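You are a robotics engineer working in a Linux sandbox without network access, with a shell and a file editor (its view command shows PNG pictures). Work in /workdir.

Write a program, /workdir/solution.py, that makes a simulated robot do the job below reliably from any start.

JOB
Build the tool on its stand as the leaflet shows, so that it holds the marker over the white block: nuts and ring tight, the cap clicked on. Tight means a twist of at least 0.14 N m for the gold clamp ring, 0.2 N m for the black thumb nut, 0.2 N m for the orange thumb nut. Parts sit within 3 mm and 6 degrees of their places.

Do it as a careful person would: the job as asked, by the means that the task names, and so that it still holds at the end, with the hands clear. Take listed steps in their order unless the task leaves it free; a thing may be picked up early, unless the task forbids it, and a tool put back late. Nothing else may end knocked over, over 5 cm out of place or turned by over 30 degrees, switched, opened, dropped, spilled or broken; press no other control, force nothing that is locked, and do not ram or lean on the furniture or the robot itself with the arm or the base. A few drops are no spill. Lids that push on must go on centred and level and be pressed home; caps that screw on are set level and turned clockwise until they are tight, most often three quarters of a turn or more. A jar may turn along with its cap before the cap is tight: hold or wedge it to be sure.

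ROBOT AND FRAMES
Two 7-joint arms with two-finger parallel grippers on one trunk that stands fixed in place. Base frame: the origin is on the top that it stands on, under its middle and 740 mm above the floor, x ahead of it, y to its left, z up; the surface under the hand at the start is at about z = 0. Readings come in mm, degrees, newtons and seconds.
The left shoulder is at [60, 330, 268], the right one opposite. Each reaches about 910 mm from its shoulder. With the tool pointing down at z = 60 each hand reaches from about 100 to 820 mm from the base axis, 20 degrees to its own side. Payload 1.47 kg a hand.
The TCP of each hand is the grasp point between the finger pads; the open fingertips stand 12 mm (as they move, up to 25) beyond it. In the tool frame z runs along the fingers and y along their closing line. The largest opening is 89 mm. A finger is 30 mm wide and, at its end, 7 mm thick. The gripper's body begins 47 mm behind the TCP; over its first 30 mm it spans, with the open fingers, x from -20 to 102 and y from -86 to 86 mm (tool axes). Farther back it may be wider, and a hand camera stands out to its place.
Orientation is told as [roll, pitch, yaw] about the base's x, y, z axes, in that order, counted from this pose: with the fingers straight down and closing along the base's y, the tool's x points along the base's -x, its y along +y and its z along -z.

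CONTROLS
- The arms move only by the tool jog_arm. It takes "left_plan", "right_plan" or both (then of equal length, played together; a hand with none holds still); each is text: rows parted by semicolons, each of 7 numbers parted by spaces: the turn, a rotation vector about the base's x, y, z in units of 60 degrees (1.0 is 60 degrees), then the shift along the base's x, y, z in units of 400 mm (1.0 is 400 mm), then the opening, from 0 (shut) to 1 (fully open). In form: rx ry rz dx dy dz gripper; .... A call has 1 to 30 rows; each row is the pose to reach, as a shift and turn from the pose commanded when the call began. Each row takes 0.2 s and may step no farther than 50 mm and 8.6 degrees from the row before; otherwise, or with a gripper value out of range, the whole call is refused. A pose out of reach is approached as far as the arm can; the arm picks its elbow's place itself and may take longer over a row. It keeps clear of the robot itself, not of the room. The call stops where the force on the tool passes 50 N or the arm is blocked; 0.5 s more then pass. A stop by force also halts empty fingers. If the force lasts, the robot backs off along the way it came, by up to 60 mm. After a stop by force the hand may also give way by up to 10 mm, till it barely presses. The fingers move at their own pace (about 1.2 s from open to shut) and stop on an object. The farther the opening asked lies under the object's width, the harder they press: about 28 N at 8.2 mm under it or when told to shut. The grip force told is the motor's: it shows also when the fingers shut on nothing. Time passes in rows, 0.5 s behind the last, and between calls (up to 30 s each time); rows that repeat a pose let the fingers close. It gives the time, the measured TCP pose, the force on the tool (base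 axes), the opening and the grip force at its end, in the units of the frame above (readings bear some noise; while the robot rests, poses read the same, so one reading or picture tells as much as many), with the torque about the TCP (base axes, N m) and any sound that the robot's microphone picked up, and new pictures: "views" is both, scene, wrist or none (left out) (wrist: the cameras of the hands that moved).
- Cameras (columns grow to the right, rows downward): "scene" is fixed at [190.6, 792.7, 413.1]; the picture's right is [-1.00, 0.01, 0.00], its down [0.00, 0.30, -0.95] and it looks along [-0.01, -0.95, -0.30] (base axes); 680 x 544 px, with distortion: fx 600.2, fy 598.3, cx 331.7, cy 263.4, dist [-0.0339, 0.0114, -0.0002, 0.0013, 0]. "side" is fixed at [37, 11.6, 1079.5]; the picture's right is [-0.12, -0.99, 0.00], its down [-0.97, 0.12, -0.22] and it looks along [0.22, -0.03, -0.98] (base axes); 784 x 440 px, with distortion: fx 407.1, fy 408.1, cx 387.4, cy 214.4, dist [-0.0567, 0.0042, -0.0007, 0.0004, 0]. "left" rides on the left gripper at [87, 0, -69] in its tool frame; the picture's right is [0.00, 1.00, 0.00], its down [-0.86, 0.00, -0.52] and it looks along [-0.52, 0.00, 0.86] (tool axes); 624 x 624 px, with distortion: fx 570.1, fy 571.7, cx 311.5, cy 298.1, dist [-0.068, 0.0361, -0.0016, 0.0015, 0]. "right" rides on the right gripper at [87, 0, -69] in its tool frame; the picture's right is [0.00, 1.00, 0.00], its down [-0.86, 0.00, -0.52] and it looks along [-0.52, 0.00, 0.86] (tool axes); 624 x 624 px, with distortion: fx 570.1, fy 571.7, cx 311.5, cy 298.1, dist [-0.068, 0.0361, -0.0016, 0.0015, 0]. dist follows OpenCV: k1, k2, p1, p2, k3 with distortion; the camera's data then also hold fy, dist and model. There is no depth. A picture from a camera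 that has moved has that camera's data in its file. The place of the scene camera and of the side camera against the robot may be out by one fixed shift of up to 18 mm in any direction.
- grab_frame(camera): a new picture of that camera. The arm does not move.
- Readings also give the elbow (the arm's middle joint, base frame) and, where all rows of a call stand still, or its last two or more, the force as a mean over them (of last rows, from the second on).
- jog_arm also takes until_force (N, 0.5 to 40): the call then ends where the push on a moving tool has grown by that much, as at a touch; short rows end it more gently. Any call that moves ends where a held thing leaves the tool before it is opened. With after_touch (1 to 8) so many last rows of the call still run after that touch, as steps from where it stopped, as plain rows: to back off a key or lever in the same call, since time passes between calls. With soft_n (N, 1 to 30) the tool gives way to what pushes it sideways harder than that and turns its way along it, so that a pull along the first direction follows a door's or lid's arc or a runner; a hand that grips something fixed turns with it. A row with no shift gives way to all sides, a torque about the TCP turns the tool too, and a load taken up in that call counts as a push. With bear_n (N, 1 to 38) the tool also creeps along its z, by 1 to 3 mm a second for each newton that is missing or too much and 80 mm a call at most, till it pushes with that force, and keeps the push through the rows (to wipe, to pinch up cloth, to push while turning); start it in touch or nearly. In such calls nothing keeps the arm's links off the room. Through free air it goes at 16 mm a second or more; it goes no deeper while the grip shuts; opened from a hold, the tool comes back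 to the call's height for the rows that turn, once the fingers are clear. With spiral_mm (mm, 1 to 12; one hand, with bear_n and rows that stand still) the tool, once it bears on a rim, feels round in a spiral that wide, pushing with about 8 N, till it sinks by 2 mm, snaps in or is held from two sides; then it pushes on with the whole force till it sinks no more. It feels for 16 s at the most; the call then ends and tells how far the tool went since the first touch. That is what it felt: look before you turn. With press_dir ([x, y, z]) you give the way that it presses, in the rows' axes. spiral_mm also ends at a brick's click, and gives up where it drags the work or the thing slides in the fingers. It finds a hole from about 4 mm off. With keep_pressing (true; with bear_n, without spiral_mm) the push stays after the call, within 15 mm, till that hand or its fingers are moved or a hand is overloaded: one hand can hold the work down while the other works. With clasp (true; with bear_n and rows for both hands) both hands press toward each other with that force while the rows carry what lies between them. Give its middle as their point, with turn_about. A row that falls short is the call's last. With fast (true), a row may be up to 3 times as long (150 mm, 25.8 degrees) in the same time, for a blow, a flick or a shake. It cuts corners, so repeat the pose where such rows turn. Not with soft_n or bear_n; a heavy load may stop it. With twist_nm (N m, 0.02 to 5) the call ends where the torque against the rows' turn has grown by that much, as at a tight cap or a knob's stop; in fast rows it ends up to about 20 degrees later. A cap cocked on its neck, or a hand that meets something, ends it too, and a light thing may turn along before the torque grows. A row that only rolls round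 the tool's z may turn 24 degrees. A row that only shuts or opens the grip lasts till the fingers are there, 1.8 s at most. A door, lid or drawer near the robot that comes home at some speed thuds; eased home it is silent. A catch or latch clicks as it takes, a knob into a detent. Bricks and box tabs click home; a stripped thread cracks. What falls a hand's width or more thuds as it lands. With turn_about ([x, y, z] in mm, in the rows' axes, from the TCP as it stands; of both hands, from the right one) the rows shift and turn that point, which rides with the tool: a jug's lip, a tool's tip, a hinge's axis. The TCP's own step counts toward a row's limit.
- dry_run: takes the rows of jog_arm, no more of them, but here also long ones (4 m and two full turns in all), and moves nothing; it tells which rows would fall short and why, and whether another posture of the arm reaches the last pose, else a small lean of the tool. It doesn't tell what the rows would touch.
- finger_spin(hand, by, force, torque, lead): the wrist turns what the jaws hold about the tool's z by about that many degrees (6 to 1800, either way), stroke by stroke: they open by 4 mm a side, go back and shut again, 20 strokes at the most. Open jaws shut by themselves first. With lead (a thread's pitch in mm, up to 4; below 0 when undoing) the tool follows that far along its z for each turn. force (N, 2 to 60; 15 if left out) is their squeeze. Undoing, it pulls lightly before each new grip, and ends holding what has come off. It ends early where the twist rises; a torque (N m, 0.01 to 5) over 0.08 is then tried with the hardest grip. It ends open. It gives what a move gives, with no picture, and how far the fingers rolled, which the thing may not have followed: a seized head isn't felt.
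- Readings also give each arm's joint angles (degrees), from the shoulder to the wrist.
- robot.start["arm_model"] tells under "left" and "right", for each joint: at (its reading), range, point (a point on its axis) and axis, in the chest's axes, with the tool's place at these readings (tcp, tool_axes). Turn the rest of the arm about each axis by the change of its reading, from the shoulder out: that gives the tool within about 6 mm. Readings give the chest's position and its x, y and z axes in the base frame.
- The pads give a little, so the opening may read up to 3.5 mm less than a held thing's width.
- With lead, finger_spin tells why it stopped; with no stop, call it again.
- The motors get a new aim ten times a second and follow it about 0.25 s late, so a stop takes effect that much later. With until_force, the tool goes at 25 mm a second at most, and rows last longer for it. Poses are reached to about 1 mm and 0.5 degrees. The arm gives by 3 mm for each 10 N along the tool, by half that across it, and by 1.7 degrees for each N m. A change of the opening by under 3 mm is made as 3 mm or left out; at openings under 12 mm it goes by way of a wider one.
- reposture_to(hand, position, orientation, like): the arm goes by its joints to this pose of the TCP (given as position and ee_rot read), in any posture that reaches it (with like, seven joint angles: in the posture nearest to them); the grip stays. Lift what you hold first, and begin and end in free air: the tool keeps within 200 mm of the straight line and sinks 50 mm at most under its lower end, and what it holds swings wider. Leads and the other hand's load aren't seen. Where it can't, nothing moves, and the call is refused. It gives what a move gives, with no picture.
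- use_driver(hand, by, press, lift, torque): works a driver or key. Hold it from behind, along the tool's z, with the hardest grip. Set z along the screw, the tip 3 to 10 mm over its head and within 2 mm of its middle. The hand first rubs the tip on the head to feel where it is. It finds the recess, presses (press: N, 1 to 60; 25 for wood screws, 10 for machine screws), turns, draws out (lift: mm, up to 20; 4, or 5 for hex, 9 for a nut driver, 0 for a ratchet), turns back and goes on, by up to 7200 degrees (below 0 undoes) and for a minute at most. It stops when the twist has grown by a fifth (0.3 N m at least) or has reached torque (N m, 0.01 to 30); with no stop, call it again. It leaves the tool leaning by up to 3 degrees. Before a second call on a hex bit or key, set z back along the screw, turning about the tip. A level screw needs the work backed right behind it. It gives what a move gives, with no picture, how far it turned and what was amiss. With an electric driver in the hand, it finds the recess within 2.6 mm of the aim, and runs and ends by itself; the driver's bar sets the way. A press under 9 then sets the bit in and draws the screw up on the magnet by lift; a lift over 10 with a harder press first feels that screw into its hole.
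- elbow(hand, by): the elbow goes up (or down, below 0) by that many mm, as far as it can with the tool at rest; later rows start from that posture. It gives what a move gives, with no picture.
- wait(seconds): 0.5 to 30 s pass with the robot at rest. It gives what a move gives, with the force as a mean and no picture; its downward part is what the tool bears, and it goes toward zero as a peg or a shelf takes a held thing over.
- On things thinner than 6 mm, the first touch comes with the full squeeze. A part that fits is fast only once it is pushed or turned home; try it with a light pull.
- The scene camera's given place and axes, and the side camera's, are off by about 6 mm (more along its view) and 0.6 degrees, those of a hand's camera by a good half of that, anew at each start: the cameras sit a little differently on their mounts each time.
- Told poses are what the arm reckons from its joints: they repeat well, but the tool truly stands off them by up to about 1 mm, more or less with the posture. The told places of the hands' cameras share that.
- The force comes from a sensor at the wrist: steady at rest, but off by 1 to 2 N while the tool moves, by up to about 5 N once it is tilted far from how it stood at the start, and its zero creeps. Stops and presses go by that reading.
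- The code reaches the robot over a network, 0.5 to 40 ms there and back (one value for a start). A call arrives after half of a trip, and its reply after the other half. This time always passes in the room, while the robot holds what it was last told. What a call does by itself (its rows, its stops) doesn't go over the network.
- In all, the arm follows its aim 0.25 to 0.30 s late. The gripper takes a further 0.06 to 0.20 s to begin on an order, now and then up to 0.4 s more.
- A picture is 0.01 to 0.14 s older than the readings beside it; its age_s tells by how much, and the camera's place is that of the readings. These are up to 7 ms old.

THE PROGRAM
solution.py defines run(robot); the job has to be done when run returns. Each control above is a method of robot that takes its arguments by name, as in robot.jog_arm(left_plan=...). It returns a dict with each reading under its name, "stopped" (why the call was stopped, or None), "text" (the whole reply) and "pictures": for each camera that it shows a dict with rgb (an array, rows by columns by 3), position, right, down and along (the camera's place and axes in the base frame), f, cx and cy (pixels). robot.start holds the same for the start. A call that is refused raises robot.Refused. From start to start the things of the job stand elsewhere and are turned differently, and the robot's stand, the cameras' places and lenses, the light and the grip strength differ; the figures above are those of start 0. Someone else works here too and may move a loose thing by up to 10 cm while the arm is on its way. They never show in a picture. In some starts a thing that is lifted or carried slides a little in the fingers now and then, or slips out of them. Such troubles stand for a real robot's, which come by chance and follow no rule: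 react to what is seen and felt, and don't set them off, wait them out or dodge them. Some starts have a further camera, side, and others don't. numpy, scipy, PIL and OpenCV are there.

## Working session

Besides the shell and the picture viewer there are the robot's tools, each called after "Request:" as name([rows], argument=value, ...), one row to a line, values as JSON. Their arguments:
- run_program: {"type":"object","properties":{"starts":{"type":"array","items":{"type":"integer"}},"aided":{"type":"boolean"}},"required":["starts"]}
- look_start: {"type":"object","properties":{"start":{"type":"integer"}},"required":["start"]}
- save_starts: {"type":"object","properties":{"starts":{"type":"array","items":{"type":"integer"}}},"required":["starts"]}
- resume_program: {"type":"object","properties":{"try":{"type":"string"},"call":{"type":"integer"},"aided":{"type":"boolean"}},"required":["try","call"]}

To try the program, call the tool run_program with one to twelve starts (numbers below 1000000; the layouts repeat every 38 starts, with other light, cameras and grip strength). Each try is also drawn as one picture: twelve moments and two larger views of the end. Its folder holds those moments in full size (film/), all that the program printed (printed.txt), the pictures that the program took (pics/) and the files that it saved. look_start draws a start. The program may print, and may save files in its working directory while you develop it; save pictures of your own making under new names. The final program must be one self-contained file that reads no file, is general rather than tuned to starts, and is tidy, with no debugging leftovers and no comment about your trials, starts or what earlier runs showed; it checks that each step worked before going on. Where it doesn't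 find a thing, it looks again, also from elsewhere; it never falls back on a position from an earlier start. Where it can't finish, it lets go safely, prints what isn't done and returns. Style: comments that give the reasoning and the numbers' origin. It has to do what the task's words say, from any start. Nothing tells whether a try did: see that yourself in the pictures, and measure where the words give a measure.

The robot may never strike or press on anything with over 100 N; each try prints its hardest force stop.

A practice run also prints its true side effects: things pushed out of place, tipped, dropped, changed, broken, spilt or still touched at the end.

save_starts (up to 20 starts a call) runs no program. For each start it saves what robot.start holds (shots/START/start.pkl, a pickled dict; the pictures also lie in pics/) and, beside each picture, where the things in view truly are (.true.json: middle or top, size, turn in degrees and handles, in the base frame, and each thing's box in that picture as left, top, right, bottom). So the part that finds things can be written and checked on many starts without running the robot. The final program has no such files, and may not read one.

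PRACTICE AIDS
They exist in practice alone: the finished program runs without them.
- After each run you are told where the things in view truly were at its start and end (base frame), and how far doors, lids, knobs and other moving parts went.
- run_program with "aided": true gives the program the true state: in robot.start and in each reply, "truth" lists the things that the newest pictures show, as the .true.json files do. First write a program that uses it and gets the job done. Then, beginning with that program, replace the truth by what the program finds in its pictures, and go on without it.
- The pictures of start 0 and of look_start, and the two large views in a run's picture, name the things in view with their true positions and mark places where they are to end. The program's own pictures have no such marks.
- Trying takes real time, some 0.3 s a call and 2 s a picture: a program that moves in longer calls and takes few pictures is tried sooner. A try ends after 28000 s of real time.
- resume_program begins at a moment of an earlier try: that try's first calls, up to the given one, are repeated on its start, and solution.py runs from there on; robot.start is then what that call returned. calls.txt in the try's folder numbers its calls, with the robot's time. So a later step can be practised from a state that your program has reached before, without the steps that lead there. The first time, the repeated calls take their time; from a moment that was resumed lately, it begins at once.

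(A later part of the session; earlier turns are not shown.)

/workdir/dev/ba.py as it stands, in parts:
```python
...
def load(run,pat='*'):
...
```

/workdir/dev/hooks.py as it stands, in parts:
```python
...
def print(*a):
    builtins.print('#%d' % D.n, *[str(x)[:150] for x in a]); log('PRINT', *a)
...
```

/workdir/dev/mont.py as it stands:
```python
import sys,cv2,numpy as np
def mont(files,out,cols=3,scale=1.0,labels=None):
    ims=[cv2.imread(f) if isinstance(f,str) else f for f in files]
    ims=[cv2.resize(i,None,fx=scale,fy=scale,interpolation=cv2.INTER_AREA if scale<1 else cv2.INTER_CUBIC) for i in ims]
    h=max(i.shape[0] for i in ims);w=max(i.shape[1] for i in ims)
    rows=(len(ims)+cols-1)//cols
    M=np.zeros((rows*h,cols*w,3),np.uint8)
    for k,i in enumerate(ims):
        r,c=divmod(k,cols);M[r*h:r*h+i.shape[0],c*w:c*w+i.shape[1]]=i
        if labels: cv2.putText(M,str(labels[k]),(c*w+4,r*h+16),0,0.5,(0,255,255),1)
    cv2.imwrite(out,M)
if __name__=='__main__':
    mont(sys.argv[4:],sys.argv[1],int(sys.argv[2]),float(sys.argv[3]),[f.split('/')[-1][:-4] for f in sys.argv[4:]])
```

```bash
cd /workdir; cat src/c_vision.py
```

```text
# ---------------------------------------------------------------- pictures

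# The hand camera's told place in the tool frame; its columns are right, down and along.
CAMERA = np.array([[0, -0.85514, -0.5184, 87], [1, 0, 0, 0], [0, -0.5184, 0.85514, -69], [0, 0, 0, 1.0]])


class View:
    """A hand camera's picture. hand.mount corrects the camera's told place on the hand.

    The place that comes with a picture is about 1 mm off the frame in which
    the tool is read and moved, so it is reckoned from the tool's instead.
    """

    def __init__(self, picture, hand, opening):
        self.hand, self.opening = hand, opening
        self.rgb = np.asarray(picture["rgb"])
        self.tool = pose(*hand.reading("position"))
        self.tool[:3, :3] = Rotation.from_matrix(
            np.c_[picture["right"], picture["down"], picture["along"]] @ CAMERA[:3, :3].T).as_matrix()
        self.focal = np.array([picture["f"], picture.get("fy", picture["f"])])
        self.centre = np.array([picture["cx"], picture["cy"]])
        self.dist = np.array(picture.get("dist", np.zeros(5)))
        self.size = np.array(self.rgb.shape[1::-1])

    @property
    def camera(self):
        return self.tool @ CAMERA @ self.hand.mount

    @property
    def eye(self):
        return self.camera[:3, 3]

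    def project(self, points):
        """Pixels and depths of base-frame points; what is behind or far aside lands off the picture."""
        local = carry(inverse(self.camera), points)
        depth = local[..., 2]
        x, y = (np.clip(local[..., k] / np.maximum(depth, 1), -0.9, 0.9) for k in (0, 1))
        k1, k2, p1, p2 = self.dist[:4]
        r2 = x * x + y * y
        radial = 1 + k1 * r2 + k2 * r2 * r2
        bent = np.stack([x * radial + 2 * p1 * x * y + p2 * (r2 + 2 * x * x),
                         y * radial + p1 * (r2 + 2 * y * y) + 2 * p2 * x * y], -1)
        return np.where(depth[..., None] > 10, bent * self.focal + self.centre, -500), depth

    def inside(self, pixels, border=6):
        return ((pixels > border) & (pixels < self.size - 1 - border)).all(-1)

    def fingers(self):
        """The fingers as solids in the tool frame, a little oversize."""
        grow = np.array([[-1.0, -0.7, -1.0], [1.0, 0.7, 1.0]])
        return [faces_of(list(itertools.product(*(box + grow).T))) for box in hand_boxes(self.opening)[:6]]

    def behind_fingers(self, points):
        to_tool = inverse(self.tool)
        return blocked(self.fingers, carry(to_tool, points), carry(to_tool, self.eye), 0)

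    def open_mask(self):
        """1 where the picture shows the room, 0 on the fingers and just beside them."""
        mask = np.ones(self.rgb.shape[:2], np.uint8)
        for box in hand_boxes(self.opening)[:6]:
            corners = carry(self.tool, list(itertools.product(*box.T)))
            cv2.fillConvexPoly(mask, cv2.convexHull(self.project(corners)[0].astype(np.int32)), 0)
        return cv2.erode(mask, np.ones((25, 25), np.uint8))

    def smooth(self):
        return cv2.GaussianBlur(self.rgb.astype(np.float32), (0, 0), 0.8)

    def slopes(self):
        """Colour steps per pixel across and down, in units of the picture's own grain."""
        slopes = [cv2.Sobel(self.smooth, cv2.CV_32F, dx, 1 - dx) / 8 for dx in (1, 0)]
        grain = max(float(np.median(norm(slopes[0][::3, ::3]))), 0.7)
        return [s / grain for s in slopes]

    def field(self):
        """The sharp edges; dividing by a blurred copy takes the soft shadows out."""
        return edge_field(100 * (self.smooth + 20) / (cv2.GaussianBlur(self.smooth, (0, 0), 3) + 20), 0.3)

    def gold_field(self, gap):
        """The outline of yellow things, with gaps of so many pixels filled: a spring is ragged and full of glints."""
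        red, green, blue = (self.smooth + 8).transpose(2, 0, 1)
        disc = cv2.getStructuringElement(cv2.MORPH_ELLIPSE, (int(gap) | 1,) * 2)
        gold = cv2.morphologyEx(np.minimum(red, 1.2 * green) / blue, cv2.MORPH_CLOSE, disc)
        return edge_field(np.dstack([100 * gold] * 2), 0.3)

    def table_colour(self):
        """The table is the large bluish area."""
        pixels = self.smooth[::6, ::6].reshape(-1, 3)
        blueness = (pixels[:, 2] - pixels[:, 0]) / (pixels.sum(1) + 60)
        return np.median(pixels[blueness >= np.percentile(blueness, 70)], 0)

    def colours(self, points):
        """The colours at those of the points that are in the picture."""
        pixels = self.project(points)[0]
        column, row = pixels[self.inside(pixels, 1)].round().astype(int).T
        return self.smooth[row, column]

    def edge_offsets(self, pixels, normals, reach):
        """For each pixel, how far along its normal the likeliest edge lies, and how clear it is (0 to 1)."""
        steps = np.arange(-reach - 0.5, reach + 0.75, 0.5)
        along = np.c_[-normals[:, 1], normals[:, 0]]
        rise = sideways = 0
        for aside in (-1.5, 0, 1.5):
            grid = (pixels[:, None] + steps[:, None] * normals[:, None] + aside * along[:, None]).astype(np.float32)
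            dx, dy = (cv2.remap(s, grid, None, cv2.INTER_CUBIC) / 3 for s in self.slopes)
            rise = rise + dx * normals[:, None, :1] + dy * normals[:, None, 1:]
            sideways = sideways + dx * along[:, None, :1] + dy * along[:, None, 1:]
        rise, sideways = norm(rise), norm(sideways)
        inner = rise[:, 1:-1]
        peaks = (inner >= rise[:, :-2]) & (inner > rise[:, 2:]) & (sideways[:, 1:-1] < 0.5 * inner + 0.7)
        merit = peaks * np.sqrt(inner) * np.exp(-0.75 * (steps[1:-1] / reach) ** 2)
        row, best = np.arange(len(pixels)), merit.argmax(1)
        before, peak, after = (rise[row, best + k] for k in range(3))
        found = merit[row, best] > 0
        offset = steps[best + 1] + 0.25 * (before - after) / np.minimum(before - 2 * peak + after, -1e-6)
        return np.where(found, offset, 0), found * np.clip((peak - 1.3) / 3, 0, 1)


class Sight:
    """The edges of a shape that a view can show, when the shape stands about at the pose T.

    others are (shape, pose) pairs that may stand in the way.
    """

    def __init__(self, view, shape, T, others=()):
        self.view = view
        points = shape.outline(carry(inverse(T), view.eye))
        world = carry(T, points)
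        pixels, depth = view.project(world)
        free = ~blocked(shape.solids, points, carry(inverse(T), view.eye))
        keep = free & view.inside(pixels)
        if shape is not OPEN_FINGERS:
            keep[keep] = ~view.behind_fingers(world[keep])
        for other, there in others:
            back = inverse(there)
            keep[keep] = ~blocked(other.solids, carry(back, world[keep]), carry(back, view.eye), -0.7)
        # An edge counts by its length in the picture, up to 2.5 pixels for each point.
        step = norm(view.project(world + 0.1 * shape.edges[:, 3:6] @ T[:3, :3].T)[0] - pixels) * 10
        keep &= step > 0.25 * view.focal[0] / np.maximum(depth, 1)
        self.points, self.tangents = points[keep], shape.edges[keep, 3:6]
        self.weight = (shape.edges[:, 7] * np.minimum(step * shape.gap / 2.5, 1))[keep]
        self.share = shape.edges[keep, 7].sum() / max(shape.edges[free, 7].sum(), 1e-9)

    def measure(self, T, reach):
        world = carry(T, self.points)
        pixels, depth = self.view.project(world)
        tangent = self.view.project(world + 0.1 * self.tangents @ T[:3, :3].T)[0] - pixels
        normals = np.c_[-tangent[:, 1], tangent[:, 0]] / np.maximum(norm(tangent), 1e-9)[:, None]
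        return (world, pixels, depth, normals) + self.view.edge_offsets(pixels, normals, reach)

    def equations(self, T, centre, reach):
        """Normal equations for the twist about the centre that lays the edges on the picture's."""
        if len(self.points) < 6:
            return np.zeros((6, 6)), np.zeros(6)
        world, pixels, depth, normals, offset, clear = self.measure(T, reach)
        view = self.view
        scaled = normals * view.focal
        push = np.c_[scaled, -(normals * (pixels - view.centre)).sum(1)] / depth[:, None] @ view.camera[:3, :3].T
        jacobian = np.c_[push, np.cross(world - centre, push)]
        weight = self.weight * clear / (1 + (offset / (0.4 * reach)) ** 2) ** 2
        return jacobian.T @ (jacobian * weight[:, None]), jacobian.T @ (weight * offset)

    def backing(self, T, reach=2):
        """The weight of those edges that the picture bears out."""
        if len(self.points) < 6:
            return 0.0
        offset, clear = self.measure(T, reach)[4:]
        return float(self.weight @ (np.minimum(2 * clear, 1) * (np.abs(offset) < 0.6 * reach)))

    def support(self, T):
        return self.backing(T) / (self.weight.sum() + 1e-9)


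ON_TABLE = (20, 20, 0.01, 0.005, 0.005, 20)      # how far a standing thing's pose is free: mm, then degrees


def fit(view, shape, T, free=ON_TABLE, reaches=(6, 4, 3, 2, 2), others=(), axes=None, riders=()):
    """Lay the shape on the edges in the view. Returns its pose and the edges' support (0 to 1).

    free is the spread expected about T, in the base's axes or in the given ones. The search
    along each edge's normal narrows by the reaches (pixels). riders are (shape, pose) pairs
    that move with the shape.
    """
    centre = carry(T, shape.middle)
    frame = np.kron(np.eye(2), np.eye(3) if axes is None else axes[:3, :3])
    prior = frame @ np.diag(np.r_[free[:3], np.radians(free[3:])] ** -2.0) @ frame.T
    group, moved, sights = [(shape, T), *riders], np.zeros(6), []
    for turn, reach in enumerate(reaches):
        if turn % 2 == 0:
            sights = [Sight(view, *member, [*others, *group[:k], *group[k + 1:]]) for k, member in enumerate(group)]
        for _ in range(2):
            A, b = prior.copy(), -prior @ moved
            for sight, (_, at) in zip(sights, group):
                more_A, more_b = sight.equations(at, centre + moved[:3], reach)
                A, b = A + more_A, b + more_b
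            step = np.linalg.solve(A, b)
            group = [(member, twisted(at, step, centre + moved[:3])) for member, at in group]
            moved += step
    supports = [sight.support(at) for sight, (_, at) in zip(sights, group)]
    return group[0][1], float(np.average(supports, weights=[sight.weight.sum() + 1e-9 for sight in sights]))


def edge_field(image, blur):
    """Edge directions as complex numbers of twice their angle: length 1 on a clear edge, 0 on none."""
    image = cv2.GaussianBlur(np.sqrt(image + 8), (0, 0), 0.7)
    dx, dy = cv2.Sobel(image, cv2.CV_32F, 1, 0), cv2.Sobel(image, cv2.CV_32F, 0, 1)
    real, imaginary = (dx * dx - dy * dy).sum(2), 2 * (dx * dy).sum(2)
    power = np.hypot(real, imaginary)
    # Only the crest of an edge counts, so that a strong edge is no wider than a faint one.
    scale = 1 / (cv2.dilate(power, np.ones((3, 3), np.uint8)) + max(12 * np.median(power[power > 0]), 1.5))
    return cv2.GaussianBlur(real * scale, (0, 0), blur) + 1j * cv2.GaussianBlur(imaginary * scale, (0, 0), blur)


# For the search, each kind's top face: its height, the grid's pitch, and the turns to try.
TOP_FACES = {"stand": (12, 3.0, np.arange(-111, -68, 1.5)), "rack": (20, 2.5, np.arange(-150, -29, 2.5)),
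             "easel": (3, 3.0, np.arange(-12, 13, 1.5)),
             "mount": (24.3, 1.5, [0]), "block": (35, 2.0, np.arange(0, 180, 6)),
             "post": (75, 1.0, np.arange(0, 90, 9)), "body": (13.8, 2.0, np.arange(0, 180, 4)),
             "black nut": (14.5, 1.0, [0]), "orange nut": (14.5, 1.0, [0]), "ring": (15, 1.0, [0]),
             "carriage": (29.7, 1.5, np.arange(0, 360, 7.5)), "plate": (11.9, 1.5, np.arange(0, 90, 6))}
# The turns that look alike to that search; the whole model then tells them apart.
LOOK_ALIKE = {"mount": range(0, 180, 20), "block": (0, 180), "body": (0, 180), "plate": (0, 90, 180, 270)}


def top_face(kind):
    """The level edges of the top face, about their own middle; and that middle."""
    edges = SHAPES[kind].edges
    slack = 6 if kind == "block" else 1
    edges = edges[(np.abs(edges[:, 2] - TOP_FACES[kind][0]) < slack) & (np.abs(edges[:, 5]) < 0.5)]
    if kind == "mount":
        edges = edges[norm(edges[:, :2]) > 20]
    middle = (edges[:, :2].min(0) + edges[:, :2].max(0)) / 2
    return edges[:, :2] - middle, np.arctan2(edges[:, 4], edges[:, 3]), middle


def candidates(view, kind, around, radius, count):
    """The likeliest poses of a standing thing: its top face is slid over a plan of the picture."""
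    height, pitch, yaws = TOP_FACES[kind]
    points, angles, middle = top_face(kind)
    size = fft.next_fast_len(int(2 * (radius + norm(points).max() + norm(middle)) / pitch))
    axis = (np.arange(size) - size // 2) * pitch
    x, y = np.meshgrid(around[0] + axis, around[1] + axis)
    pixels, depth = view.project(np.stack([x, y, np.full_like(x, height)], -1))
    pixels = pixels.astype(np.float32)
    valid = cv2.remap(view.open_mask, pixels, None, cv2.INTER_NEAREST) * (depth < 750)
    if valid.sum() < 50:
        return []
    coarse = pitch * view.focal[0] / np.median(depth[valid > 0])
    source = cv2.GaussianBlur(view.smooth, (0, 0), 0.35 * coarse) if coarse > 1.3 else view.smooth
    plan = cv2.remap(source, pixels, None, cv2.INTER_LINEAR, borderMode=cv2.BORDER_REPLICATE)
    field = edge_field(plan * valid[..., None].astype(np.float32), 0.9)
    spectrum = fft.fft2((field * cv2.erode(valid, np.ones((9, 9), np.uint8))).astype(np.complex64))
    best, best_yaw = np.full((size, size), -1, np.float32), np.zeros((size, size))
    for yaw in yaws:
        column, row = (points @ pose(yaw=yaw)[:2, :2].T / pitch).round().astype(int).T
        stamp = np.zeros((size, size), np.complex64)
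        np.add.at(stamp, (row, column), -np.exp(2j * (angles + np.radians(yaw))) / len(points))
        score = fft.ifft2(spectrum * fft.fft2(stamp).conj()).real
        best_yaw[score > best] = yaw
        best = np.maximum(best, score)
    apart = 2 * int(9 / pitch) + 1
    peak = (best == cv2.dilate(best, np.ones((apart, apart), np.uint8))) & (best > 0.13)
    rows, columns = np.nonzero(peak & (np.hypot(x - around[0], y - around[1]) < radius + norm(middle)))
    order = np.argsort(-best[rows, columns])[:count]
    return [[pose(x[r, c], y[r, c], 0, best_yaw[r, c] + turn) @ pose(*-middle) for turn in LOOK_ALIKE.get(kind, (0,))]
            for r, c in zip(rows[order], columns[order])]


def patch(x0, x1, y0, y1, z):
    return np.array([(x, y, z) for x in np.linspace(x0, x1, 5) for y in np.linspace(y0, y1, 5)])


# Spots on each kind that show its own colour from above.
SWATCHES = {"stand": patch(-30, 60, -25, 45, 12), "rack": patch(-105, 60, 15, 25, 20), "mount": hoop(19, 24.3),
            "easel": patch(3, 5, -200, 200, 10),
            "block": patch(-25, 10, -15, 15, 38), "post": hoop(5.3, 75), "body": patch(-75, -40, -12, 12, 13.8),
            "black nut": hoop(8, 15), "orange nut": hoop(8, 15), "ring": hoop(9.6, 15),
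            "carriage": patch(-33, -18, -7, 7, 29.7), "plate": patch(-3, 18, -8, 8, 11.9),
            "rod": hoop(1, 60), "spring": hoop(3, 17), "marker": hoop(2, 110), "cap": hoop(3, 30)}


def coloured_like(view, kind, colours):
    """Which of the colours fit a kind of thing. Shares of red, green and blue bear any light."""
    red, green, blue = colours = np.moveaxis(colours + 3, -1, 0)
    light = colours.sum(0) / view.table_colour.sum()
    warm = np.log(red / blue) - np.log(view.table_colour[0] / view.table_colour[2])
    if kind in ("orange nut", "marker", "cap"):
        return (red > 1.55 * green) & (red > (2 if kind == "orange nut" else 1.5) * blue)
    if kind == "ring":
        return (green > 1.5 * blue) & (0.95 * green < red) & (red < 1.55 * green)
    if kind == "spring":
        return (warm > 0.25) & (red < 1.55 * green)
    if kind == "plate":
        return (green > 1.35 * red) & (green > blue)
    if kind == "rack":
        return (red > 1.1 * green) & (1.1 * green > 1.2 * blue)
    if kind == "rod":       # a mirror
        return warm < 0.6
    grey = (colours.max(0) < 1.45 * colours.min(0)) & (warm > 0.08)
    return grey & (light < 0.75 if kind in ("black nut", "mount") else light > 0.45)


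def right_colour(view, kind, T):
    colours = view.colours(carry(T, SWATCHES[kind]))
    return len(colours) > 4 and coloured_like(view, kind, np.median(colours, 0))


def striped_end(view, T):
    """How much redder the block is near its +x end than near the other."""
    def redness(sign):
        colours = view.colours(carry(T, [(sign * x, y, 39) for x in np.arange(16, 29) for y in (-8, 0, 8)]))
        return np.mean(colours[:, 0] / (colours[:, 1] + 5)) if len(colours) else 1.0
    return redness(1) - redness(-1)


def ends_on_table(view, T):
    """Whether paper gives way to table at each lower corner of the easel that is in view, and one is."""
    def blueness(x, y, z):
        points = carry(T, [(x, y, z)])
        colours = view.colours(points[~view.behind_fingers(points)]) + 3
        return np.log(colours[0, 2] / colours[0, 0] * view.table_colour[0] / view.table_colour[2]) if len(colours) else None
    corners = [(blueness(5, 200 * side, 12), blueness(12, 232 * side, 0)) for side in (-1, 1)]
    return (any(None not in corner for corner in corners)
            and all((paper is None or paper < -0.1) and (table is None or table > -0.12) for paper, table in corners))


def search(view, kind, around, radius, count=4, others=()):
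    """The standing things of one kind in a view, best first, as (support, pose)."""
    shape, found = SHAPES[kind], []
    for turns in candidates(view, kind, around, radius, count):
        if not any(right_colour(view, kind, T) for T in turns):
            continue
        if kind == "block":
            turns = [max(turns, key=lambda T: striped_end(view, T))]
        if kind == "easel":     # only its lower edge was matched, and that slides along itself
            slides = [turns[0] @ pose(y=y) for y in range(-240, 241, 8)]
            turns = sorted((T for T in slides if ends_on_table(view, T)),
                           key=lambda T: -Sight(view, shape, T).backing(T, 5))[:2]
            if not turns:
                continue
        # The search is good to about 3 mm, which is more pixels in a near picture.
        reach = int(np.clip(3 * view.focal[0] / norm(turns[0][:3, 3] - view.eye), 4, 10))
        tries = [fit(view, shape, T, reaches=(reach, 3), others=others) for T in turns]
        T, support = fit(view, shape, max(tries, key=lambda t: t[1])[0], reaches=(3, 2, 2), others=others)
        if kind == "block" and striped_end(view, T) < 0.08:
            continue
        if right_colour(view, kind, T):
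            found.append((support * min(1.0, 0.4 + Sight(view, shape, T).share), T))
    return sorted(found, key=lambda f: -f[0])
```

```bash
cd /workdir; cat dev/lib.py dev/sf.py; grep -n "PRINT\|STEP\|FOUND\|> find\|PLAN" runs/027_start1/log.txt | cut -c1-200 | tail -30
```

```text
"""loads the src parts as one module namespace"""
import glob,sys,types,pickle,os,json
m=types.ModuleType('sol')
for f in sorted(glob.glob('/workdir/src/[a-y]_*.py')): exec(compile(open(f).read(),f,'exec'),m.__dict__)
globals().update({k:v for k,v in m.__dict__.items() if not k.startswith('__')})
class FakeHand:
    def __init__(s,e=np.zeros(6)):
        s.at=None; s.mount=np.eye(4); s.mount[:3,3]=e[:3]; s.mount[:3,:3]=Rotation.from_rotvec(e[3:],degrees=True).as_matrix()
    def reading(s,name): return s.at
def told_view(p,h,opening=88.8,at=None):
    class H:
        side=getattr(h,'side','')
        def reading(s,n): return np.array(p['position'])-np.c_[p['right'],p['down'],p['along']]@CAMERA[:3,:3].T@CAMERA[:3,3] if at is None else at
    v=View(p,H(),opening); v.hand=h; return v
def look_of(run,n):
    side,mount,opening,*at=pickle.load(open(f'/workdir/runs/{run}/fits.pkl','rb'))[2][n]
    h=FakeHand(); h.mount=mount; h.side=side; return told_view(picture(run,n,side),h,opening,*at)
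def overlay(view,items,zoom=None,size=620,gamma=.7,rot=True):
    im=(255*(view.rgb[:,:,::-1]/255.)**gamma).astype(np.uint8); P=[]
    for it in items:
        sh,T=it[:2]; sh=SHAPES[sh] if isinstance(sh,str) else sh
        s=Sight(view,sh,T); P.append(view.project(carry(T,s.points))[0])
    A=np.concatenate(P) if P else np.zeros((0,2))
    if zoom and len(A): lo=A.min(0)-zoom; hi=A.max(0)+zoom
    else: lo=np.zeros(2); hi=view.size
    z=size/max(hi-lo); im=cv2.warpAffine(im,np.array([[z,0,-z*lo[0]],[0,z,-z*lo[1]]]),(size,size),flags=cv2.INTER_CUBIC)
    for k,p in enumerate(P):
        for u in (p-lo)*z: cv2.circle(im,(int(u[0]*16),int(u[1]*16)),12,[(0,0,255),(0,255,0),(255,0,255),(0,255,255)][k%4],-1,cv2.LINE_AA,4)
    return cv2.rotate(im,cv2.ROTATE_180) if rot else im
NAMES={'block mount':'mount','white sample block':'block','profile post':'post','tool body':'body','marker carriage':'carriage','green spring plate':'plate','black thumb nut':'black nut','orange thumb nut':'orange nut','gold clamp ring':'ring','guide rod':'rod','coil spring':'spring','tracing marker':'marker','red pen cap':'cap'}
def truth(i):
    T={}
    for c in ['side','scene','left','right']:
        for t in json.load(open(f'/workdir/shots/{i%38}/pics/000_{c}.true.json'))['things']:
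            T[(t['name'],tuple(t['centre']))]=(NAMES[t['name']],np.array(t['centre']),t['yaw'])
    return list(T.values())
def picture(run,n,side):
    looks=pickle.load(open(f'/workdir/runs/{run}/fits.pkl','rb'))[1]
    f=sorted(glob.glob(f'/workdir/runs/{run}/pics/*.json'),key=lambda f:int(os.path.basename(f).split('_')[0]))[looks.index(n)-len(looks)][:-5]
    p=json.load(open(f+'.json')); p['rgb']=cv2.imread(f+'.png')[:,:,::-1].copy(); return p
def view_of(run,f):
    v=look_of(run,f['n']); v.hand.mount=f['mount']; return v
"""sf.py run [call numbers...]: overlay of the logged fits -> view/a.png"""
from lib import *
from mont import mont
run=sys.argv[1]; fits,looks,cams=pickle.load(open(f"/workdir/runs/{run}/fits.pkl","rb")); ims=[];lab=[]
zoom=int(os.environ.get('Z',40)); size=int(os.environ.get('S',400))
for a in sys.argv[2:]:
    n=int(a.rstrip('r')); F=[f for f in fits if f['n']==n]
    if a.endswith('r') or not F:
        ims.append(cv2.resize(cv2.rotate((255*(picture(run,n,'')['rgb'][:,:,::-1]/255.)**.7).astype(np.uint8),cv2.ROTATE_180),(size,size),interpolation=cv2.INTER_AREA)); lab.append(a); continue
    last={}
    for f in F: last[f['who'],f['kind']]=f
    for f in last.values():
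        ims.append(overlay(view_of(run,f),[(f['kind'],f['T'])]+[(k,f['T']@inverse(f['T0'])@T) for k,T in f['riders']],zoom,size)); lab.append(f"{n} {f['who']} {f['kind']} {f['sup']:.2f}")
mont(ims,'/workdir/view/a.png',min(len(ims),int(os.environ.get('C',4))),1,lab)
200:  PLAN post cost 6.7 (0.9s) left pick 2.7 pitch -15 graze False open 41 thing [184.0 449.2 0.0 y16.4 t0.0] spot [420.0 414.5 0.0 y-150.0 t0.0]
227:  PLAN post cost 0.1 (0.2s) left pick 0.0 pitch 0 graze False open 41 thing [419.9 414.4 0.0 y-150.0 t0.0] spot None
258:STEP 4 body at call 148
259:  PLAN body cost 0.0 (0.0s) left pick 0.0 pitch 0 graze False open 34 thing [376.4 533.2 -0.0 y-174.5 t0.0] spot None
291:STEP 5 black nut at call 165
292:  PLAN black nut cost 0.6 (1.7s) left pick 0.0 pitch 0 graze False open 42 thing [450.5 149.9 0.0 y-14.6 t0.0] spot None
372:STEP 6 black nut at call 228
373:  PLAN black nut cost 1.8 (0.8s) right pick 0.5 pitch 0 graze False open 42 thing [386.8 97.2 0.0 y-11.0 t0.0] spot None
544:STEP 7 rod at call 379
545:  PLAN rod cost 0.5 (1.8s) left pick 0.0 pitch 0 graze False open 22 thing [428.3 -55.7 4.0 y-94.1 t0.0] spot None
579:STEP 8 rod at call 404
580:  PLAN rod cost 0.8 (0.8s) left pick 0.0 pitch 0 graze False open 22 thing [431.3 -16.6 4.0 y-94.0 t0.0] spot None
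610:STEP 9 carriage at call 425
611:  PLAN carriage cost 2.2 (0.1s) left pick 1.5 pitch 0 graze False open 64 thing [360.2 -291.8 -0.0 y-126.4 t0.0] spot None
647:STEP 10 spring at call 444
648:  PLAN spring cost 1.0 (1.3s) left pick 0.3 pitch 0 graze False open 26 thing [426.1 -91.3 20.0 y-93.9 t0.0] spot None
672:STEP 11 spring at call 458
673:  PLAN spring cost 1.2 (0.7s) left pick 0.3 pitch 0 graze False open 26 thing [423.5 -126.0 20.0 y-93.9 t0.0] spot None
697:STEP 12 plate at call 472
698:  PLAN plate cost 3.0 (0.1s) right pick 2.7 pitch 0 graze False open 64 thing [157.2 -127.9 0.0 y-46.6 t0.0] spot None
736:STEP 13 orange nut at call 493
737:  PLAN orange nut cost 1.5 (0.7s) left pick 0.8 pitch 0 graze False open 42 thing [315.1 348.2 -0.0 y12.0 t0.0] spot None
828:STEP 14 marker at call 564
829:  PLAN marker cost 0.6 (0.7s) left pick 0.0 pitch 0 graze False open 28 thing [418.3 -200.9 23.0 y-93.9 t0.0] spot None
906:PRINT the marker does not go in
921:  PLAN marker cost 0.6 (0.8s) right pick 0.0 pitch 0 graze False open 28 thing [418.5 -200.7 23.0 y56.1 t0.2] spot None
1080:PRINT the marker does not go in
1094: > find marker
1190:    _find(cell, thing); log('  FOUND', thing.kind, P(thing.pose), 'middle', thing.middle, 'in rack' * bool(thing.base)); builtins.print('#%d found' % D.n, thing.kind, P(thing.pose))
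1199:PRINT ENDED at step 14 Trouble("the marker can't be found")
```

```bash
cd /workdir; sed -n 1078,1135p runs/027_start1/log.txt | cut -c1-210; ls runs/027_start1/*.pkl
```

```text
    fit <genexpr> marker sup 0.34 d [-0.03  0.02  0.6 ] [-0.07  0.1   0.  ]
    fit measure_hold marker sup 0.53 d [ 0.11 -0.   -0.02] [ 0.   -0.01 -0.  ]
PRINT the marker does not go in
 > recover
  #679 t1214/2078 jog r 5  [289.0, 34.7, 283.1] [0.1, 1.2, -121.3] F [-0.4, -0.4, -0.4] M [0.09, -0.02, -0.01] w 12.0 27.4
 > set_down
  #680 t1217/2085 rep r 1  [418.9, -195.4, 233.0] [0.0, 1.4, 85.7] F [-0.2, -0.3, -0.1] M [0.07, 0.01, -0.01] w 12.0 27.2
  #681 look right
    fit <genexpr> marker sup 0.61 d [-0.04 -0.    0.05] [ 0.09  0.06 -0.  ]
    fit <genexpr> marker sup 0.42 d [ 0.05 -0.02 -0.26] [-0.12 -0.04  0.  ]
    fit <genexpr> marker sup 0.31 d [-0.06 -0.    0.23] [ 0.04  0.08 -0.  ]
    fit measure_hold marker sup 0.59 d [0.16 0.02 0.01] [-0.03 -0.38 -0.01]
  #682 t1218/2088 jog r 3  [418.7, -197.3, 164.4] [0.0, 1.4, 85.8] F [-0.2, -0.4, 0.0] M [0.09, 0.0, 0.0] w 12.0 28.3
  #683 t1220/2093 jog r 11 {'until_force': 6} [418.9, -197.4, 140.4] [-0.1, 1.4, 85.8] F [0.0, -0.6, 0.8] M [0.11, -0.03, -0.01] w 12.0 28.1 stopped in row 9 (right hand): the force on the tool changed by as mu
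  #684 t1222/2095 jog r 2  [418.9, -197.4, 140.4] [-0.1, 1.4, 85.8] F [-0.2, -0.7, 0.2] M [0.13, 0.0, 0.0] w 28.5 0.1
  #685 t1224/2098 jog r 5  [418.5, -195.6, 233.6] [-0.1, 1.4, 85.8] F [-0.4, -0.8, -0.1] M [0.14, -0.01, -0.01] w 28.5 0.0
 > find marker
  #686 t1226/2101 jog r 2  [418.6, -195.5, 233.3] [-0.1, 1.4, 85.8] F [-0.3, -0.7, -0.1] M [0.14, 0.0, -0.01] w 88.8 0.0
  #687 t1230/2107 rep r 1  [380.2, -131.0, 214.7] [0.1, -0.3, -60.1] F [-0.5, -0.5, 0.2] M [0.1, -0.03, 0.0] w 88.8 0.0
  #688 look right
  #689 t1233/2111 rep r 1  [487.7, -160.1, 214.6] [-0.2, 0.2, -150.2] F [-0.4, -0.4, 0.2] M [0.09, -0.04, 0.0] w 88.8 0.1
  #690 look right
  #691 t1236/2118 rep r 1  [380.1, -268.1, 214.6] [-0.1, -0.2, 59.8] F [-0.3, -0.4, 0.3] M [0.1, -0.01, -0.01] w 88.8 0.0
  #692 look right
    leads [(0.13, [269.0, -289.0, 5.0], 1), (0.09, [464.0, -99.0, 16.0], 3)]
  #693 t1241/2126 rep r 1  [269.6, -210.7, 209.4] [0.0, 0.2, -90.2] F [-0.1, -0.7, 0.1] M [0.13, 0.02, -0.01] w 88.8 0.0
  #694 look right
  #695 t1244/2131 rep r 1  [348.6, -289.2, 210.2] [-0.1, 0.0, -180.0] F [-0.1, -0.4, 0.3] M [0.09, 0.03, -0.01] w 88.8 0.0
  #696 look right
  #697 t1246/2135 rep r 1  [269.3, -368.3, 210.0] [-0.3, 0.2, 89.9] F [-0.5, -0.6, 0.1] M [0.12, -0.03, 0.0] w 88.8 0.2
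  #698 look right
    leads []
  #699 t1249/2141 rep r 1  [422.8, -267.3, 269.7] [-0.2, -0.1, 150.0] F [-0.7, -0.5, 0.1] M [0.11, -0.05, -0.01] w 88.8 0.0
  #700 t1250/2143 rep r 1  [531.0, -59.5, 219.5] [-0.1, 0.0, -149.9] F [-0.3, -0.5, 0.0] M [0.12, -0.02, 0.0] w 88.8 0.0
  #701 look right
  #702 t1254/2149 rep r 1  [395.9, -60.1, 220.7] [0.2, -0.1, -30.1] F [0.0, -0.6, 0.1] M [0.13, 0.04, -0.01] w 88.8 0.1
  #703 look right
  #704 t1260/2158 rep r 1  [424.5, -167.2, 220.6] [0.0, -0.1, 60.1] F [-0.6, -0.7, 0.1] M [0.14, -0.05, 0.0] w 88.8 0.1
  #705 look right
    leads [(0.19, [284.0, -334.0, 5.0], 1), (0.18, [254.0, -359.0, 5.0], 1), (0.11, [344.0, -269.0, 5.0], 1), (0.09, [309.0, -309.0, 5.0], 1), (0.09, [429.0, -169.0, 16.0], 2), (0.09, [324.0, 36.0, 16.0], 2)]
  #706 t1265/2166 rep r 1  [323.3, -265.7, 209.5] [0.1, 0.1, -120.2] F [-0.4, -0.5, 0.2] M [0.11, -0.02, -0.01] w 88.8 0.0
  #707 look right
  #708 t1267/2169 rep r 1  [352.2, -373.3, 209.1] [-0.1, -0.1, 150.0] F [-0.6, -0.2, -0.1] M [0.06, -0.05, -0.01] w 88.8 0.2
  #709 look right
  #710 t1270/2174 rep r 1  [244.4, -402.6, 209.6] [-0.2, -0.2, 59.7] F [-0.2, -0.6, 0.3] M [0.12, 0.01, -0.02] w 88.8 0.1
  #711 look right
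    leads [(0.12, [509.0, -84.0, 5.0], 1)]
  #712 t1274/2181 rep r 1  [293.5, -290.4, 209.7] [0.1, -0.1, -119.9] F [-0.2, -0.4, -0.1] M [0.09, 0.0, -0.01] w 88.8 0.1
  #713 look right
  #714 t1276/2185 rep r 1  [322.0, -398.6, 209.2] [-0.2, -0.2, 149.8] F [-0.7, -0.4, -0.1] M [0.1, -0.06, -0.01] w 88.8 0.1
  #715 look right
  #716 t1278/2189 rep r 1  [214.6, -427.4, 209.5] [-0.1, 0.0, 59.9] F [0.1, -0.4, 0.1] M [0.1, 0.04, 0.0] w 88.8 0.0
  #717 look right
    leads []
  #718 t1281/2194 rep r 1  [428.3, -327.3, 290.5] [-0.1, -0.1, 150.1] F [-0.5, -0.5, -0.2] M [0.11, -0.03, -0.01] w 88.8 0.2
  #719 t1282/2196 rep r 1  [548.0, -14.4, 208.7] [0.0, -0.2, -119.8] F [0.0, -0.2, 0.1] M [0.09, 0.02, 0.0] w 88.8 0.1
  #720 look right
  #721 t1285/2201 rep r 1  [440.3, -44.9, 209.2] [0.1, -0.1, -29.9] F [-0.2, -0.5, 0.3] M [0.1, 0.01, -0.01] w 88.8 0.1
runs/027_start1/fits.pkl
runs/027_start1/state_0.pkl
runs/027_start1/state_1.pkl
runs/027_start1/state_10.pkl
runs/027_start1/state_11.pkl
runs/027_start1/state_12.pkl
runs/027_start1/state_13.pkl
runs/027_start1/state_14.pkl
runs/027_start1/state_2.pkl
runs/027_start1/state_3.pkl
runs/027_start1/state_4.pkl
runs/027_start1/state_5.pkl
runs/027_start1/state_6.pkl
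runs/027_start1/state_7.pkl
runs/027_start1/state_8.pkl
runs/027_start1/state_9.pkl
runs/027_start1/state_end.pkl
runs/027_start1/state_find685.pkl
runs/027_start1/truth.pkl
```

```bash
cd /workdir; S=520 C=3 python dev/sf.py 027_start1 688r 690r 692r
```

```text
(no output)
```

View /workdir/view/a.png

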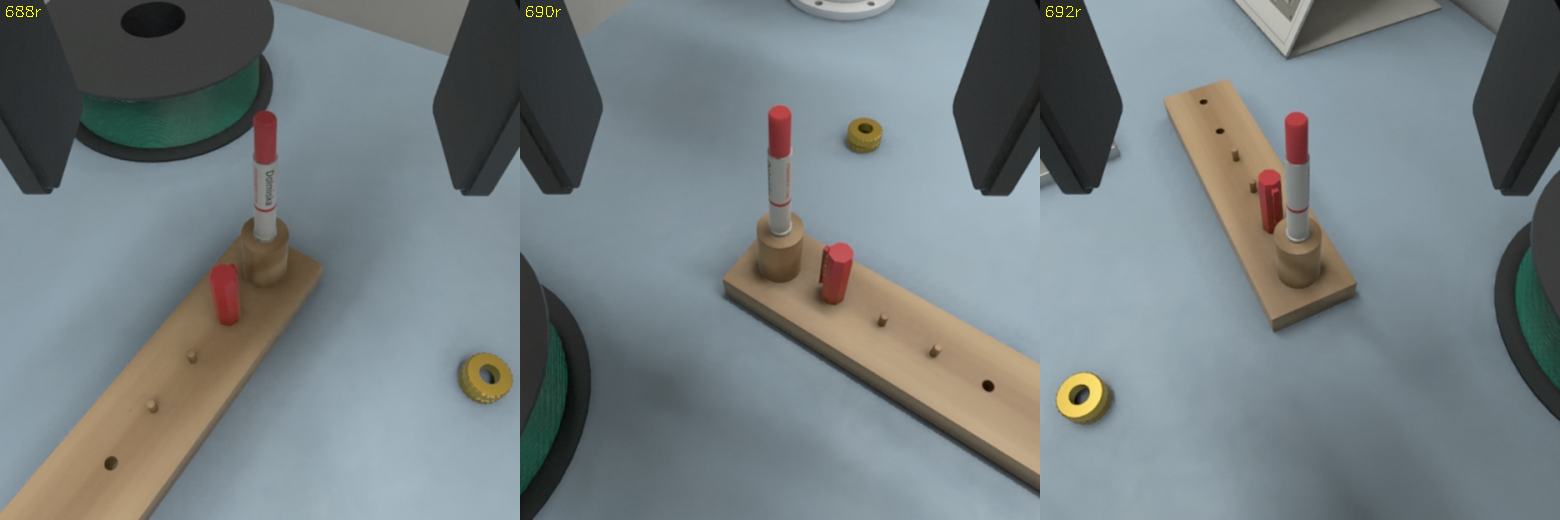

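```bash
cd /workdir; cat dev/t11.py dev/t8.py dev/sv2.py dev/drops.py dev/t13.py; cat src/d_arm.py; ls shots | head -50 | tr '\n' ' '
```

```text
from fake import *
cell,steps=load_state(sys.argv[1],sys.argv[2]); step=steps[int(sys.argv[2])]
for t in cell.things: print(t.kind,t.pose[:3,3].round(1),round(yaw_of(t.pose),1),round(tilt_of(t.pose),1),end='; ')
print()
for h in cell.hands:
    print(h.side,h.pose[:3,3])
    for t in cell.all_of(step.kind):
        if t.placed: continue
        P=picks(h,t,(0,)); print(' picks',[round(p.cost,1) for p in P])
        for p in P:
            around=Surroundings(h,skip=[t]); boxes = swept(hand_boxes(p.width + RELEASE), step.entry + VIEW_GAP)
            print('  ',[(round(around.gap(boxes,s@inverse(p.hold)),1),round(around.posture([s@inverse(p.hold)])[0],1)) for s in step.seats()[::3]])
"""offline planning check: the nominal pipeline on survey data"""
from fake import *
import lib,time
np.set_printoptions(precision=2,suppress=True,linewidth=200)
for run in sys.argv[1:]:
    i=int(run.split('start')[1]); cell=Cell(Fake(i)); f=f'/tmp/things_{run}.pkl'
    if not os.path.exists(f):
        S=Survey(cell)
        for n,(h,p) in enumerate(pickle.load(open(f'runs/{run}/survey.pkl','rb'))): S.study(View(p,cell.hands[h=='right'],88.8))
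        pickle.dump([(t.kind,t.pose) for t in cell.things],open(f,'wb'))
    cell.things=[Thing(*a) for a in pickle.load(open(f,'rb'))]
    for h in cell.hands: cell.make_way(h)
    for step in leaflet(cell.all_of('stand')[0]):
        t=time.time(); opts=[(direct_pick(cell.hands,th,step),th) for th in cell.all_of(step.kind) if not th.placed]
        good=[o for o in opts if o[0]]
        if good:
            p,th=min(good,key=lambda o:o[0].cost); c,seat,q=best_seat(Surroundings(p.hand,[th]),step,p.hold,p.width)
            print(step.kind,p.hand.side,round(p.cost,2),round(c,2),p.opening,p.joints.round(),q.round(),'seat yaw',round(yaw_of(inverse(cell.all_of('stand')[0].pose)@seat@inverse(p.hold)@DOWN)),round(time.time()-t,1))
        else:
            th=opts[0][1]; print(step.kind,'NONE',th.pose[:2,3],[(p.hand.side,round(p.cost,1)) for h in cell.hands for p in picks(h,th,(0,-15,15,-30,30))[:2]],round(time.time()-t,1)); seat=step.seats()[0]
        th.pose=seat@pose(z=-step.drop); th.placed=True; step.thing=th
"""offline survey from a run's pictures"""
from sv import *
from fake import Fake
run=sys.argv[1]; i=int(run.split('start')[1]); cell=Cell(Fake(i)); S=Survey(cell); S.sort_out()
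for name,p in pics(run)[:int(os.environ.get('N',10))]: S.study(told_view(p,cell.hands['right' in name]))
for t in cell.things: print(t.kind,t.pose[:3,3],round(yaw_of(t.pose)),end='; ')
print(S.missing())
from lib import *
from mont import mont
def drop(name):
    s,k=name.split('.'); run=f'023_start{s}'; d=pickle.load(open(f'/workdir/runs/{run}/drops.pkl','rb'))[int(k)]
    h=FakeHand(); h.mount=d['mount']; d['views']=[told_view(picture(run,n,''),h) for n in d['looks']]
    return d
def crop(v,c,r,size=200):
    p,depth=v.project(np.array([c],float)); p=p[0]; half=r*v.focal[0]/depth[0]; z=size/(2*half)
    im=(255*(v.rgb[:,:,::-1]/255.)**.8).astype(np.uint8)
    return cv2.rotate(cv2.warpAffine(im,np.array([[z,0,-z*(p[0]-half)],[0,z,-z*(p[1]-half)]]),(size,size),flags=cv2.INTER_CUBIC),cv2.ROTATE_180)
if __name__=='__main__':
    ims=[];lab=[]
    for n in sys.argv[1:]:
        d=drop(n); r=max(d['true']['size'])*.6+12
        for v in d['views'][-2:]: ims.append(crop(v,d['true']['centre'],r)); lab.append(n+' t%d'%d['true']['tilt'])
    mont(ims,'/workdir/view/a.png',8,1,lab)
from drops import *
import time
from multiprocessing import Pool
KINDS=sys.argv[1].split(',')
def one(s):
    out=[]; extra=[]
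    for k,d0 in enumerate(pickle.load(open(f'/workdir/runs/023_start{s}/drops.pkl','rb'))):
        t=d0['true']; name=f'{s}.{k}'
        if not t: continue
        if KINDS!=['all'] and d0['kind'] not in KINDS+['rod','spring','marker']: continue
        d=drop(name); known=[Thing(k,T) for k,T in d['things'] if k!='walls']+extra
        c=np.array(t['centre'])+np.random.default_rng(1).normal(size=3)*6; c[2]=max(c[2],8)
        t0=time.time(); clues=[Clues(v,known,d['kind'],c) for v in d['views']]
        sc,T=best_pose(clues,d['kind'],c); sh=SHAPES[d['kind']]; dt=time.time()-t0
        if T is None: print(name,d["kind"],"none"); continue
        th=Thing(d['kind'],T); extra.append(th)
        if KINDS!=['all'] and d0['kind'] not in KINDS: continue
        fs=best_pose([Clues(v,known+[th],d['kind'],c) for v in d['views']],d['kind'],c+(20,20,0))[0]
        tilt=tilt_of(T); tt=t['tilt']
        if d['kind'] in EITHER_END: tilt=min(tilt,180-tilt); tt=min(tt,180-tt)
        out.append((d['kind'],f"{name} {sc:.2f}/{fs:.2f} e{norm(carry(T,sh.middle)-t['centre']):.0f} t{tilt-tt:+.0f}",overlay(d['views'][-1],[(sh,T)],18,200),name))
    return out
R=sum(Pool(2).map(one,(1,3,4,5,7,10),1),[])
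for k in dict.fromkeys(r[0] for r in R): print(k,' | '.join(r[1] for r in R if r[0]==k))
mont([r[2] for r in R][:32],'/workdir/view/a.png',8,1,[r[3] for r in R])

# ---------------------------------------------------------------- arm kinematics

def turning(axis, angles):
    """Rotation matrices about one axis, for an array of angles in radians."""
    K = np.cross(np.eye(3), axis)
    angles = np.asarray(angles)[..., None, None]
    return np.eye(3) + np.sin(angles) * K + (1 - np.cos(angles)) * (K @ K)


def apply(matrices, vectors):
    return (matrices @ vectors[..., None])[..., 0]


def turn_onto(axis, p, q):
    """The angle about the axis that turns p toward q."""
    return np.arctan2((np.cross(axis, p) * q).sum(-1), (p * q).sum(-1) - (p @ axis) * (q @ axis))


def turns_giving(axis, p, q, product):
    """The two angles about the axis at which p, once turned, has this dot product with q (nan if none)."""
    size = norm(np.cross(axis, p)) * norm(np.cross(axis, q))
    cosine = (product - (p @ axis) * (q @ axis)) / np.maximum(size, 1e-9)
    spread = np.arccos(np.where(np.abs(cosine) <= 1.001, np.clip(cosine, -1, 1), np.nan))
    return turn_onto(axis, p, q) + np.multiply.outer((-1, 1), spread)


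class Arm:
    """One arm's joints, as robot.start["arm_model"] tells them."""

    def __init__(self, model, chest):
        self.at, self.limits = np.array(model["at"]), np.array(model["range"])
        self.axes = np.array(model["axis"]) @ chest[:3, :3].T
        self.axes /= norm(self.axes)[:, None]
        self.points = carry(chest, model["point"])
        home = np.eye(4)
        home[:3, :3] = Rotation.from_matrix(np.transpose(model["tool_axes"])).as_matrix()
        home[:3, 3] = model["tcp"]
        self.home = chest @ home
        self.shoulder, upper, elbow, wrist, _, flange = self.points[1:]
        knuckle = flange - 97 * self.home[:3, 2]
        # Balls round the links: the joint that each rides behind, its middle and its radius.
        housing = self.shoulder + 65 * self.axes[1] * self.axes[0, 2]
        balls = ([(1, p, 55) for p in (housing, housing + 0.3 * (upper - self.shoulder))]
                 + [(2, p, 58) for p in np.linspace(self.shoulder, upper, 5)[1:]] + [(3, elbow, 75)]
                 + [(3, p, r) for p, r in zip(np.linspace(elbow, wrist, 7)[1:], (85, 75, 62, 55, 55, 58))]
                 + [(5, knuckle, 52), (5, flange, 45)])
        self.ball_joint, self.ball_middle, self.ball_radius = (np.array(column) for column in zip(*balls))

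    def links(self, joints):
        """How each link has moved from the model's own posture, for an array of postures."""
        angles = np.radians(joints - self.at)
        moves, total = [], np.eye(4)
        for k in range(7):
            step = np.zeros(angles.shape[:-1] + (4, 4))
            step[..., :3, :3] = turning(self.axes[k], angles[..., k])
            step[..., :3, 3] = self.points[k] - step[..., :3, :3] @ self.points[k]
            step[..., 3, 3] = 1
            total = total @ step
            moves.append(total)
        return np.stack(moves, -3)

    def tool(self, joints):
        return self.links(joints)[..., 6, :, :] @ self.home

    def balls(self, joints):
        moves = self.links(joints)[..., self.ball_joint, :, :]
        return apply(moves[..., :3, :3], self.ball_middle) + moves[..., :3, 3]

    def postures(self, T):
        """All postures that reach a tool pose, 2 degrees inside the limits.

        Joint 7 is stepped through, beginning where the arm lies in one upright
        plane. For each step the others follow in closed form, as the axes of
        joints 1 to 3 meet in the shoulder and those of 5 and 6 in the wrist.
        """
        a, shoulder, elbow, wrist = self.axes, self.shoulder, self.points[3], self.points[4]
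        G = T @ inverse(self.home)
        outward = G[:3, :3].T @ ((T[:3, 3] - shoulder) * (1, 1, 0))
        t7 = np.pi / 2 - turn_onto(a[6], a[5], outward) + np.radians(np.arange(0, 360, 6.0))
        back = turning(a[6], -t7)
        R = G[:3, :3] @ back
        span = carry(G, back @ (wrist - self.points[6]) + self.points[6]) - shoulder
        forearm, upper = wrist - elbow, shoulder - elbow
        t4 = turns_giving(a[3], forearm, upper, (forearm @ forearm + upper @ upper - norm(span) ** 2) / 2)
        span4, span6 = forearm - turning(a[3], -t4) @ upper, apply(R.swapaxes(-1, -2), span)
        t6 = turns_giving(a[5], span6, a[4], span4 @ a[4])
        t5 = turn_onto(a[4], apply(turning(a[5], t6), span6), span4)
        R3 = R @ (turning(a[3], t4) @ turning(a[4], t5) @ turning(a[5], t6)).swapaxes(-1, -2)
        t2 = turns_giving(a[1], a[2], a[0], R3 @ a[2] @ a[0])
        t1 = turn_onto(a[0], turning(a[1], t2) @ a[2], R3 @ a[2])
        rest = (turning(a[0], t1) @ turning(a[1], t2)).swapaxes(-1, -2) @ R3
        t3 = turn_onto(a[2], a[3], rest @ a[3])
        joints = np.degrees(np.stack(np.broadcast_arrays(t1, t2, t3, t4, t5, t6, t7), -1)).reshape(-1, 7) + self.at
        middle = self.limits.mean(1)
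        joints = wrap(joints[~np.isnan(joints).any(1)] - middle) + middle
        return joints[self.slack(joints).min(1) > 2]

    def slack(self, joints):
        return np.minimum(joints - self.limits[:, 0], self.limits[:, 1] - joints)

    def strain(self, joints):
        """Near 0 for an easy posture: elbow up, arm in one plane, no joint near its end."""
        near_end = np.maximum(1 - self.slack(joints) / (20, 20, 20, 14, 20, 20, 25), 0) ** 2
        stretched = np.maximum(1 - (joints[..., 3] - 20) / 25, 0) ** 2     # the arm is straight at about 23 degrees
        return 4 * near_end.sum(-1) + 3 * stretched + ((joints[..., [2, 4]] / 50) ** 2).sum(-1)
0 1 10 11 12 13 14 15 16 17 18 19 2 20 21 22 23 24 25 26 27 28 29 3 30 31 32 33 34 35 36 37 4 5 6 7 8 9 
```

```bash
cd /workdir; for r in runs/017_* runs/006_* runs/023_* runs/027_*; do echo -n "$r: "; grep -c "^[a-z ]* \[" $r/log.txt 2>/dev/null; done; grep "^[a-z ]* \[" runs/017_start2/log.txt | head -30; python - <<'E'
import json
d=json.load(open('/workdir/shots/12/pics/000_scene.true.json')); print(d.keys()); print(d['things'][:2]); print([ (k,v) for k,v in d.items() if k!='things'])
E
```

```text
runs/017_start1: 25
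runs/017_start10: 25
runs/017_start2: 25
runs/017_start3: 26
runs/017_start4: 25
runs/017_start5: 25
runs/017_start6: 25
runs/017_start7: 26
runs/017_start8: 24
runs/017_start9: 26
runs/006_start0: runs/006_start15: runs/006_start21: runs/006_start23: runs/023_start1: 0
runs/023_start10: 0
runs/023_start3: 0
runs/023_start4: 0
runs/023_start5: 0
runs/023_start7: 0
runs/027_start0: 29
runs/027_start1: 38
runs/027_start10: 38
runs/027_start3: 26
trunk [0. 0. 0.] 0.0
stand [289.21 235.37   0.  ] -89.63
easel [522.   182.13   0.  ] -2.5
spool [606.48 701.84   0.  ] -73.72
rack [405.14  20.72   0.  ] -105.0
orange nut [429.3 466.7   0. ] -0.19
plate [132.73 199.8    0.  ] -120.93
black nut [446.65 228.42  -0.  ] -2.63
black nut [423.18 540.14  -0.  ] 7.9
post [398.44 287.12   0.  ] 69.95
block [ 156.36 -109.9     0.  ] 104.64
ring [280.4   -3.95  -0.  ] -0.78
post [290.64 634.61   0.  ] 19.22
carriage [109.06  34.49   0.  ] 158.16
body [190.93 473.8    0.  ] -140.14
mount [ 367.89 -208.76   -0.  ] 156.04
walls [289.21 235.37   0.  ] 0.0
rod [429.72 112.49   4.  ] -105.0
rod [419.37  73.85   4.  ] -105.0
spring [410.31  40.04  20.  ] -105.0
spring [401.26   6.23  20.  ] -105.0
cap [392.2  -27.57  20.  ] -105.0
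marker [381.85 -66.21  23.  ] -105.0
left [0. 0. 0.] [0. 0. 0.]
right [0. 0. 0.] [0. 0. 0.]
dict_keys(['time_s', 'things'])
[{'name': 'block mount', 'centre': [70.0, -169.0, 17.0], 'size': [56.0, 56.0, 34.0], 'yaw': -22.0, 'tilt': 0, 'foot_top_z': [0.0, 34.0]}, {'name': 'white sample block', 'centre': [176.0, -328.0, 21.0], 'size': [90.0, 54.0, 43.0], 'yaw': -94.0, 'tilt': 0, 'foot_top_z': [0.0, 43.0], 'box': [357, 185, 390, 221]}]
[('time_s', 0.0)]
```

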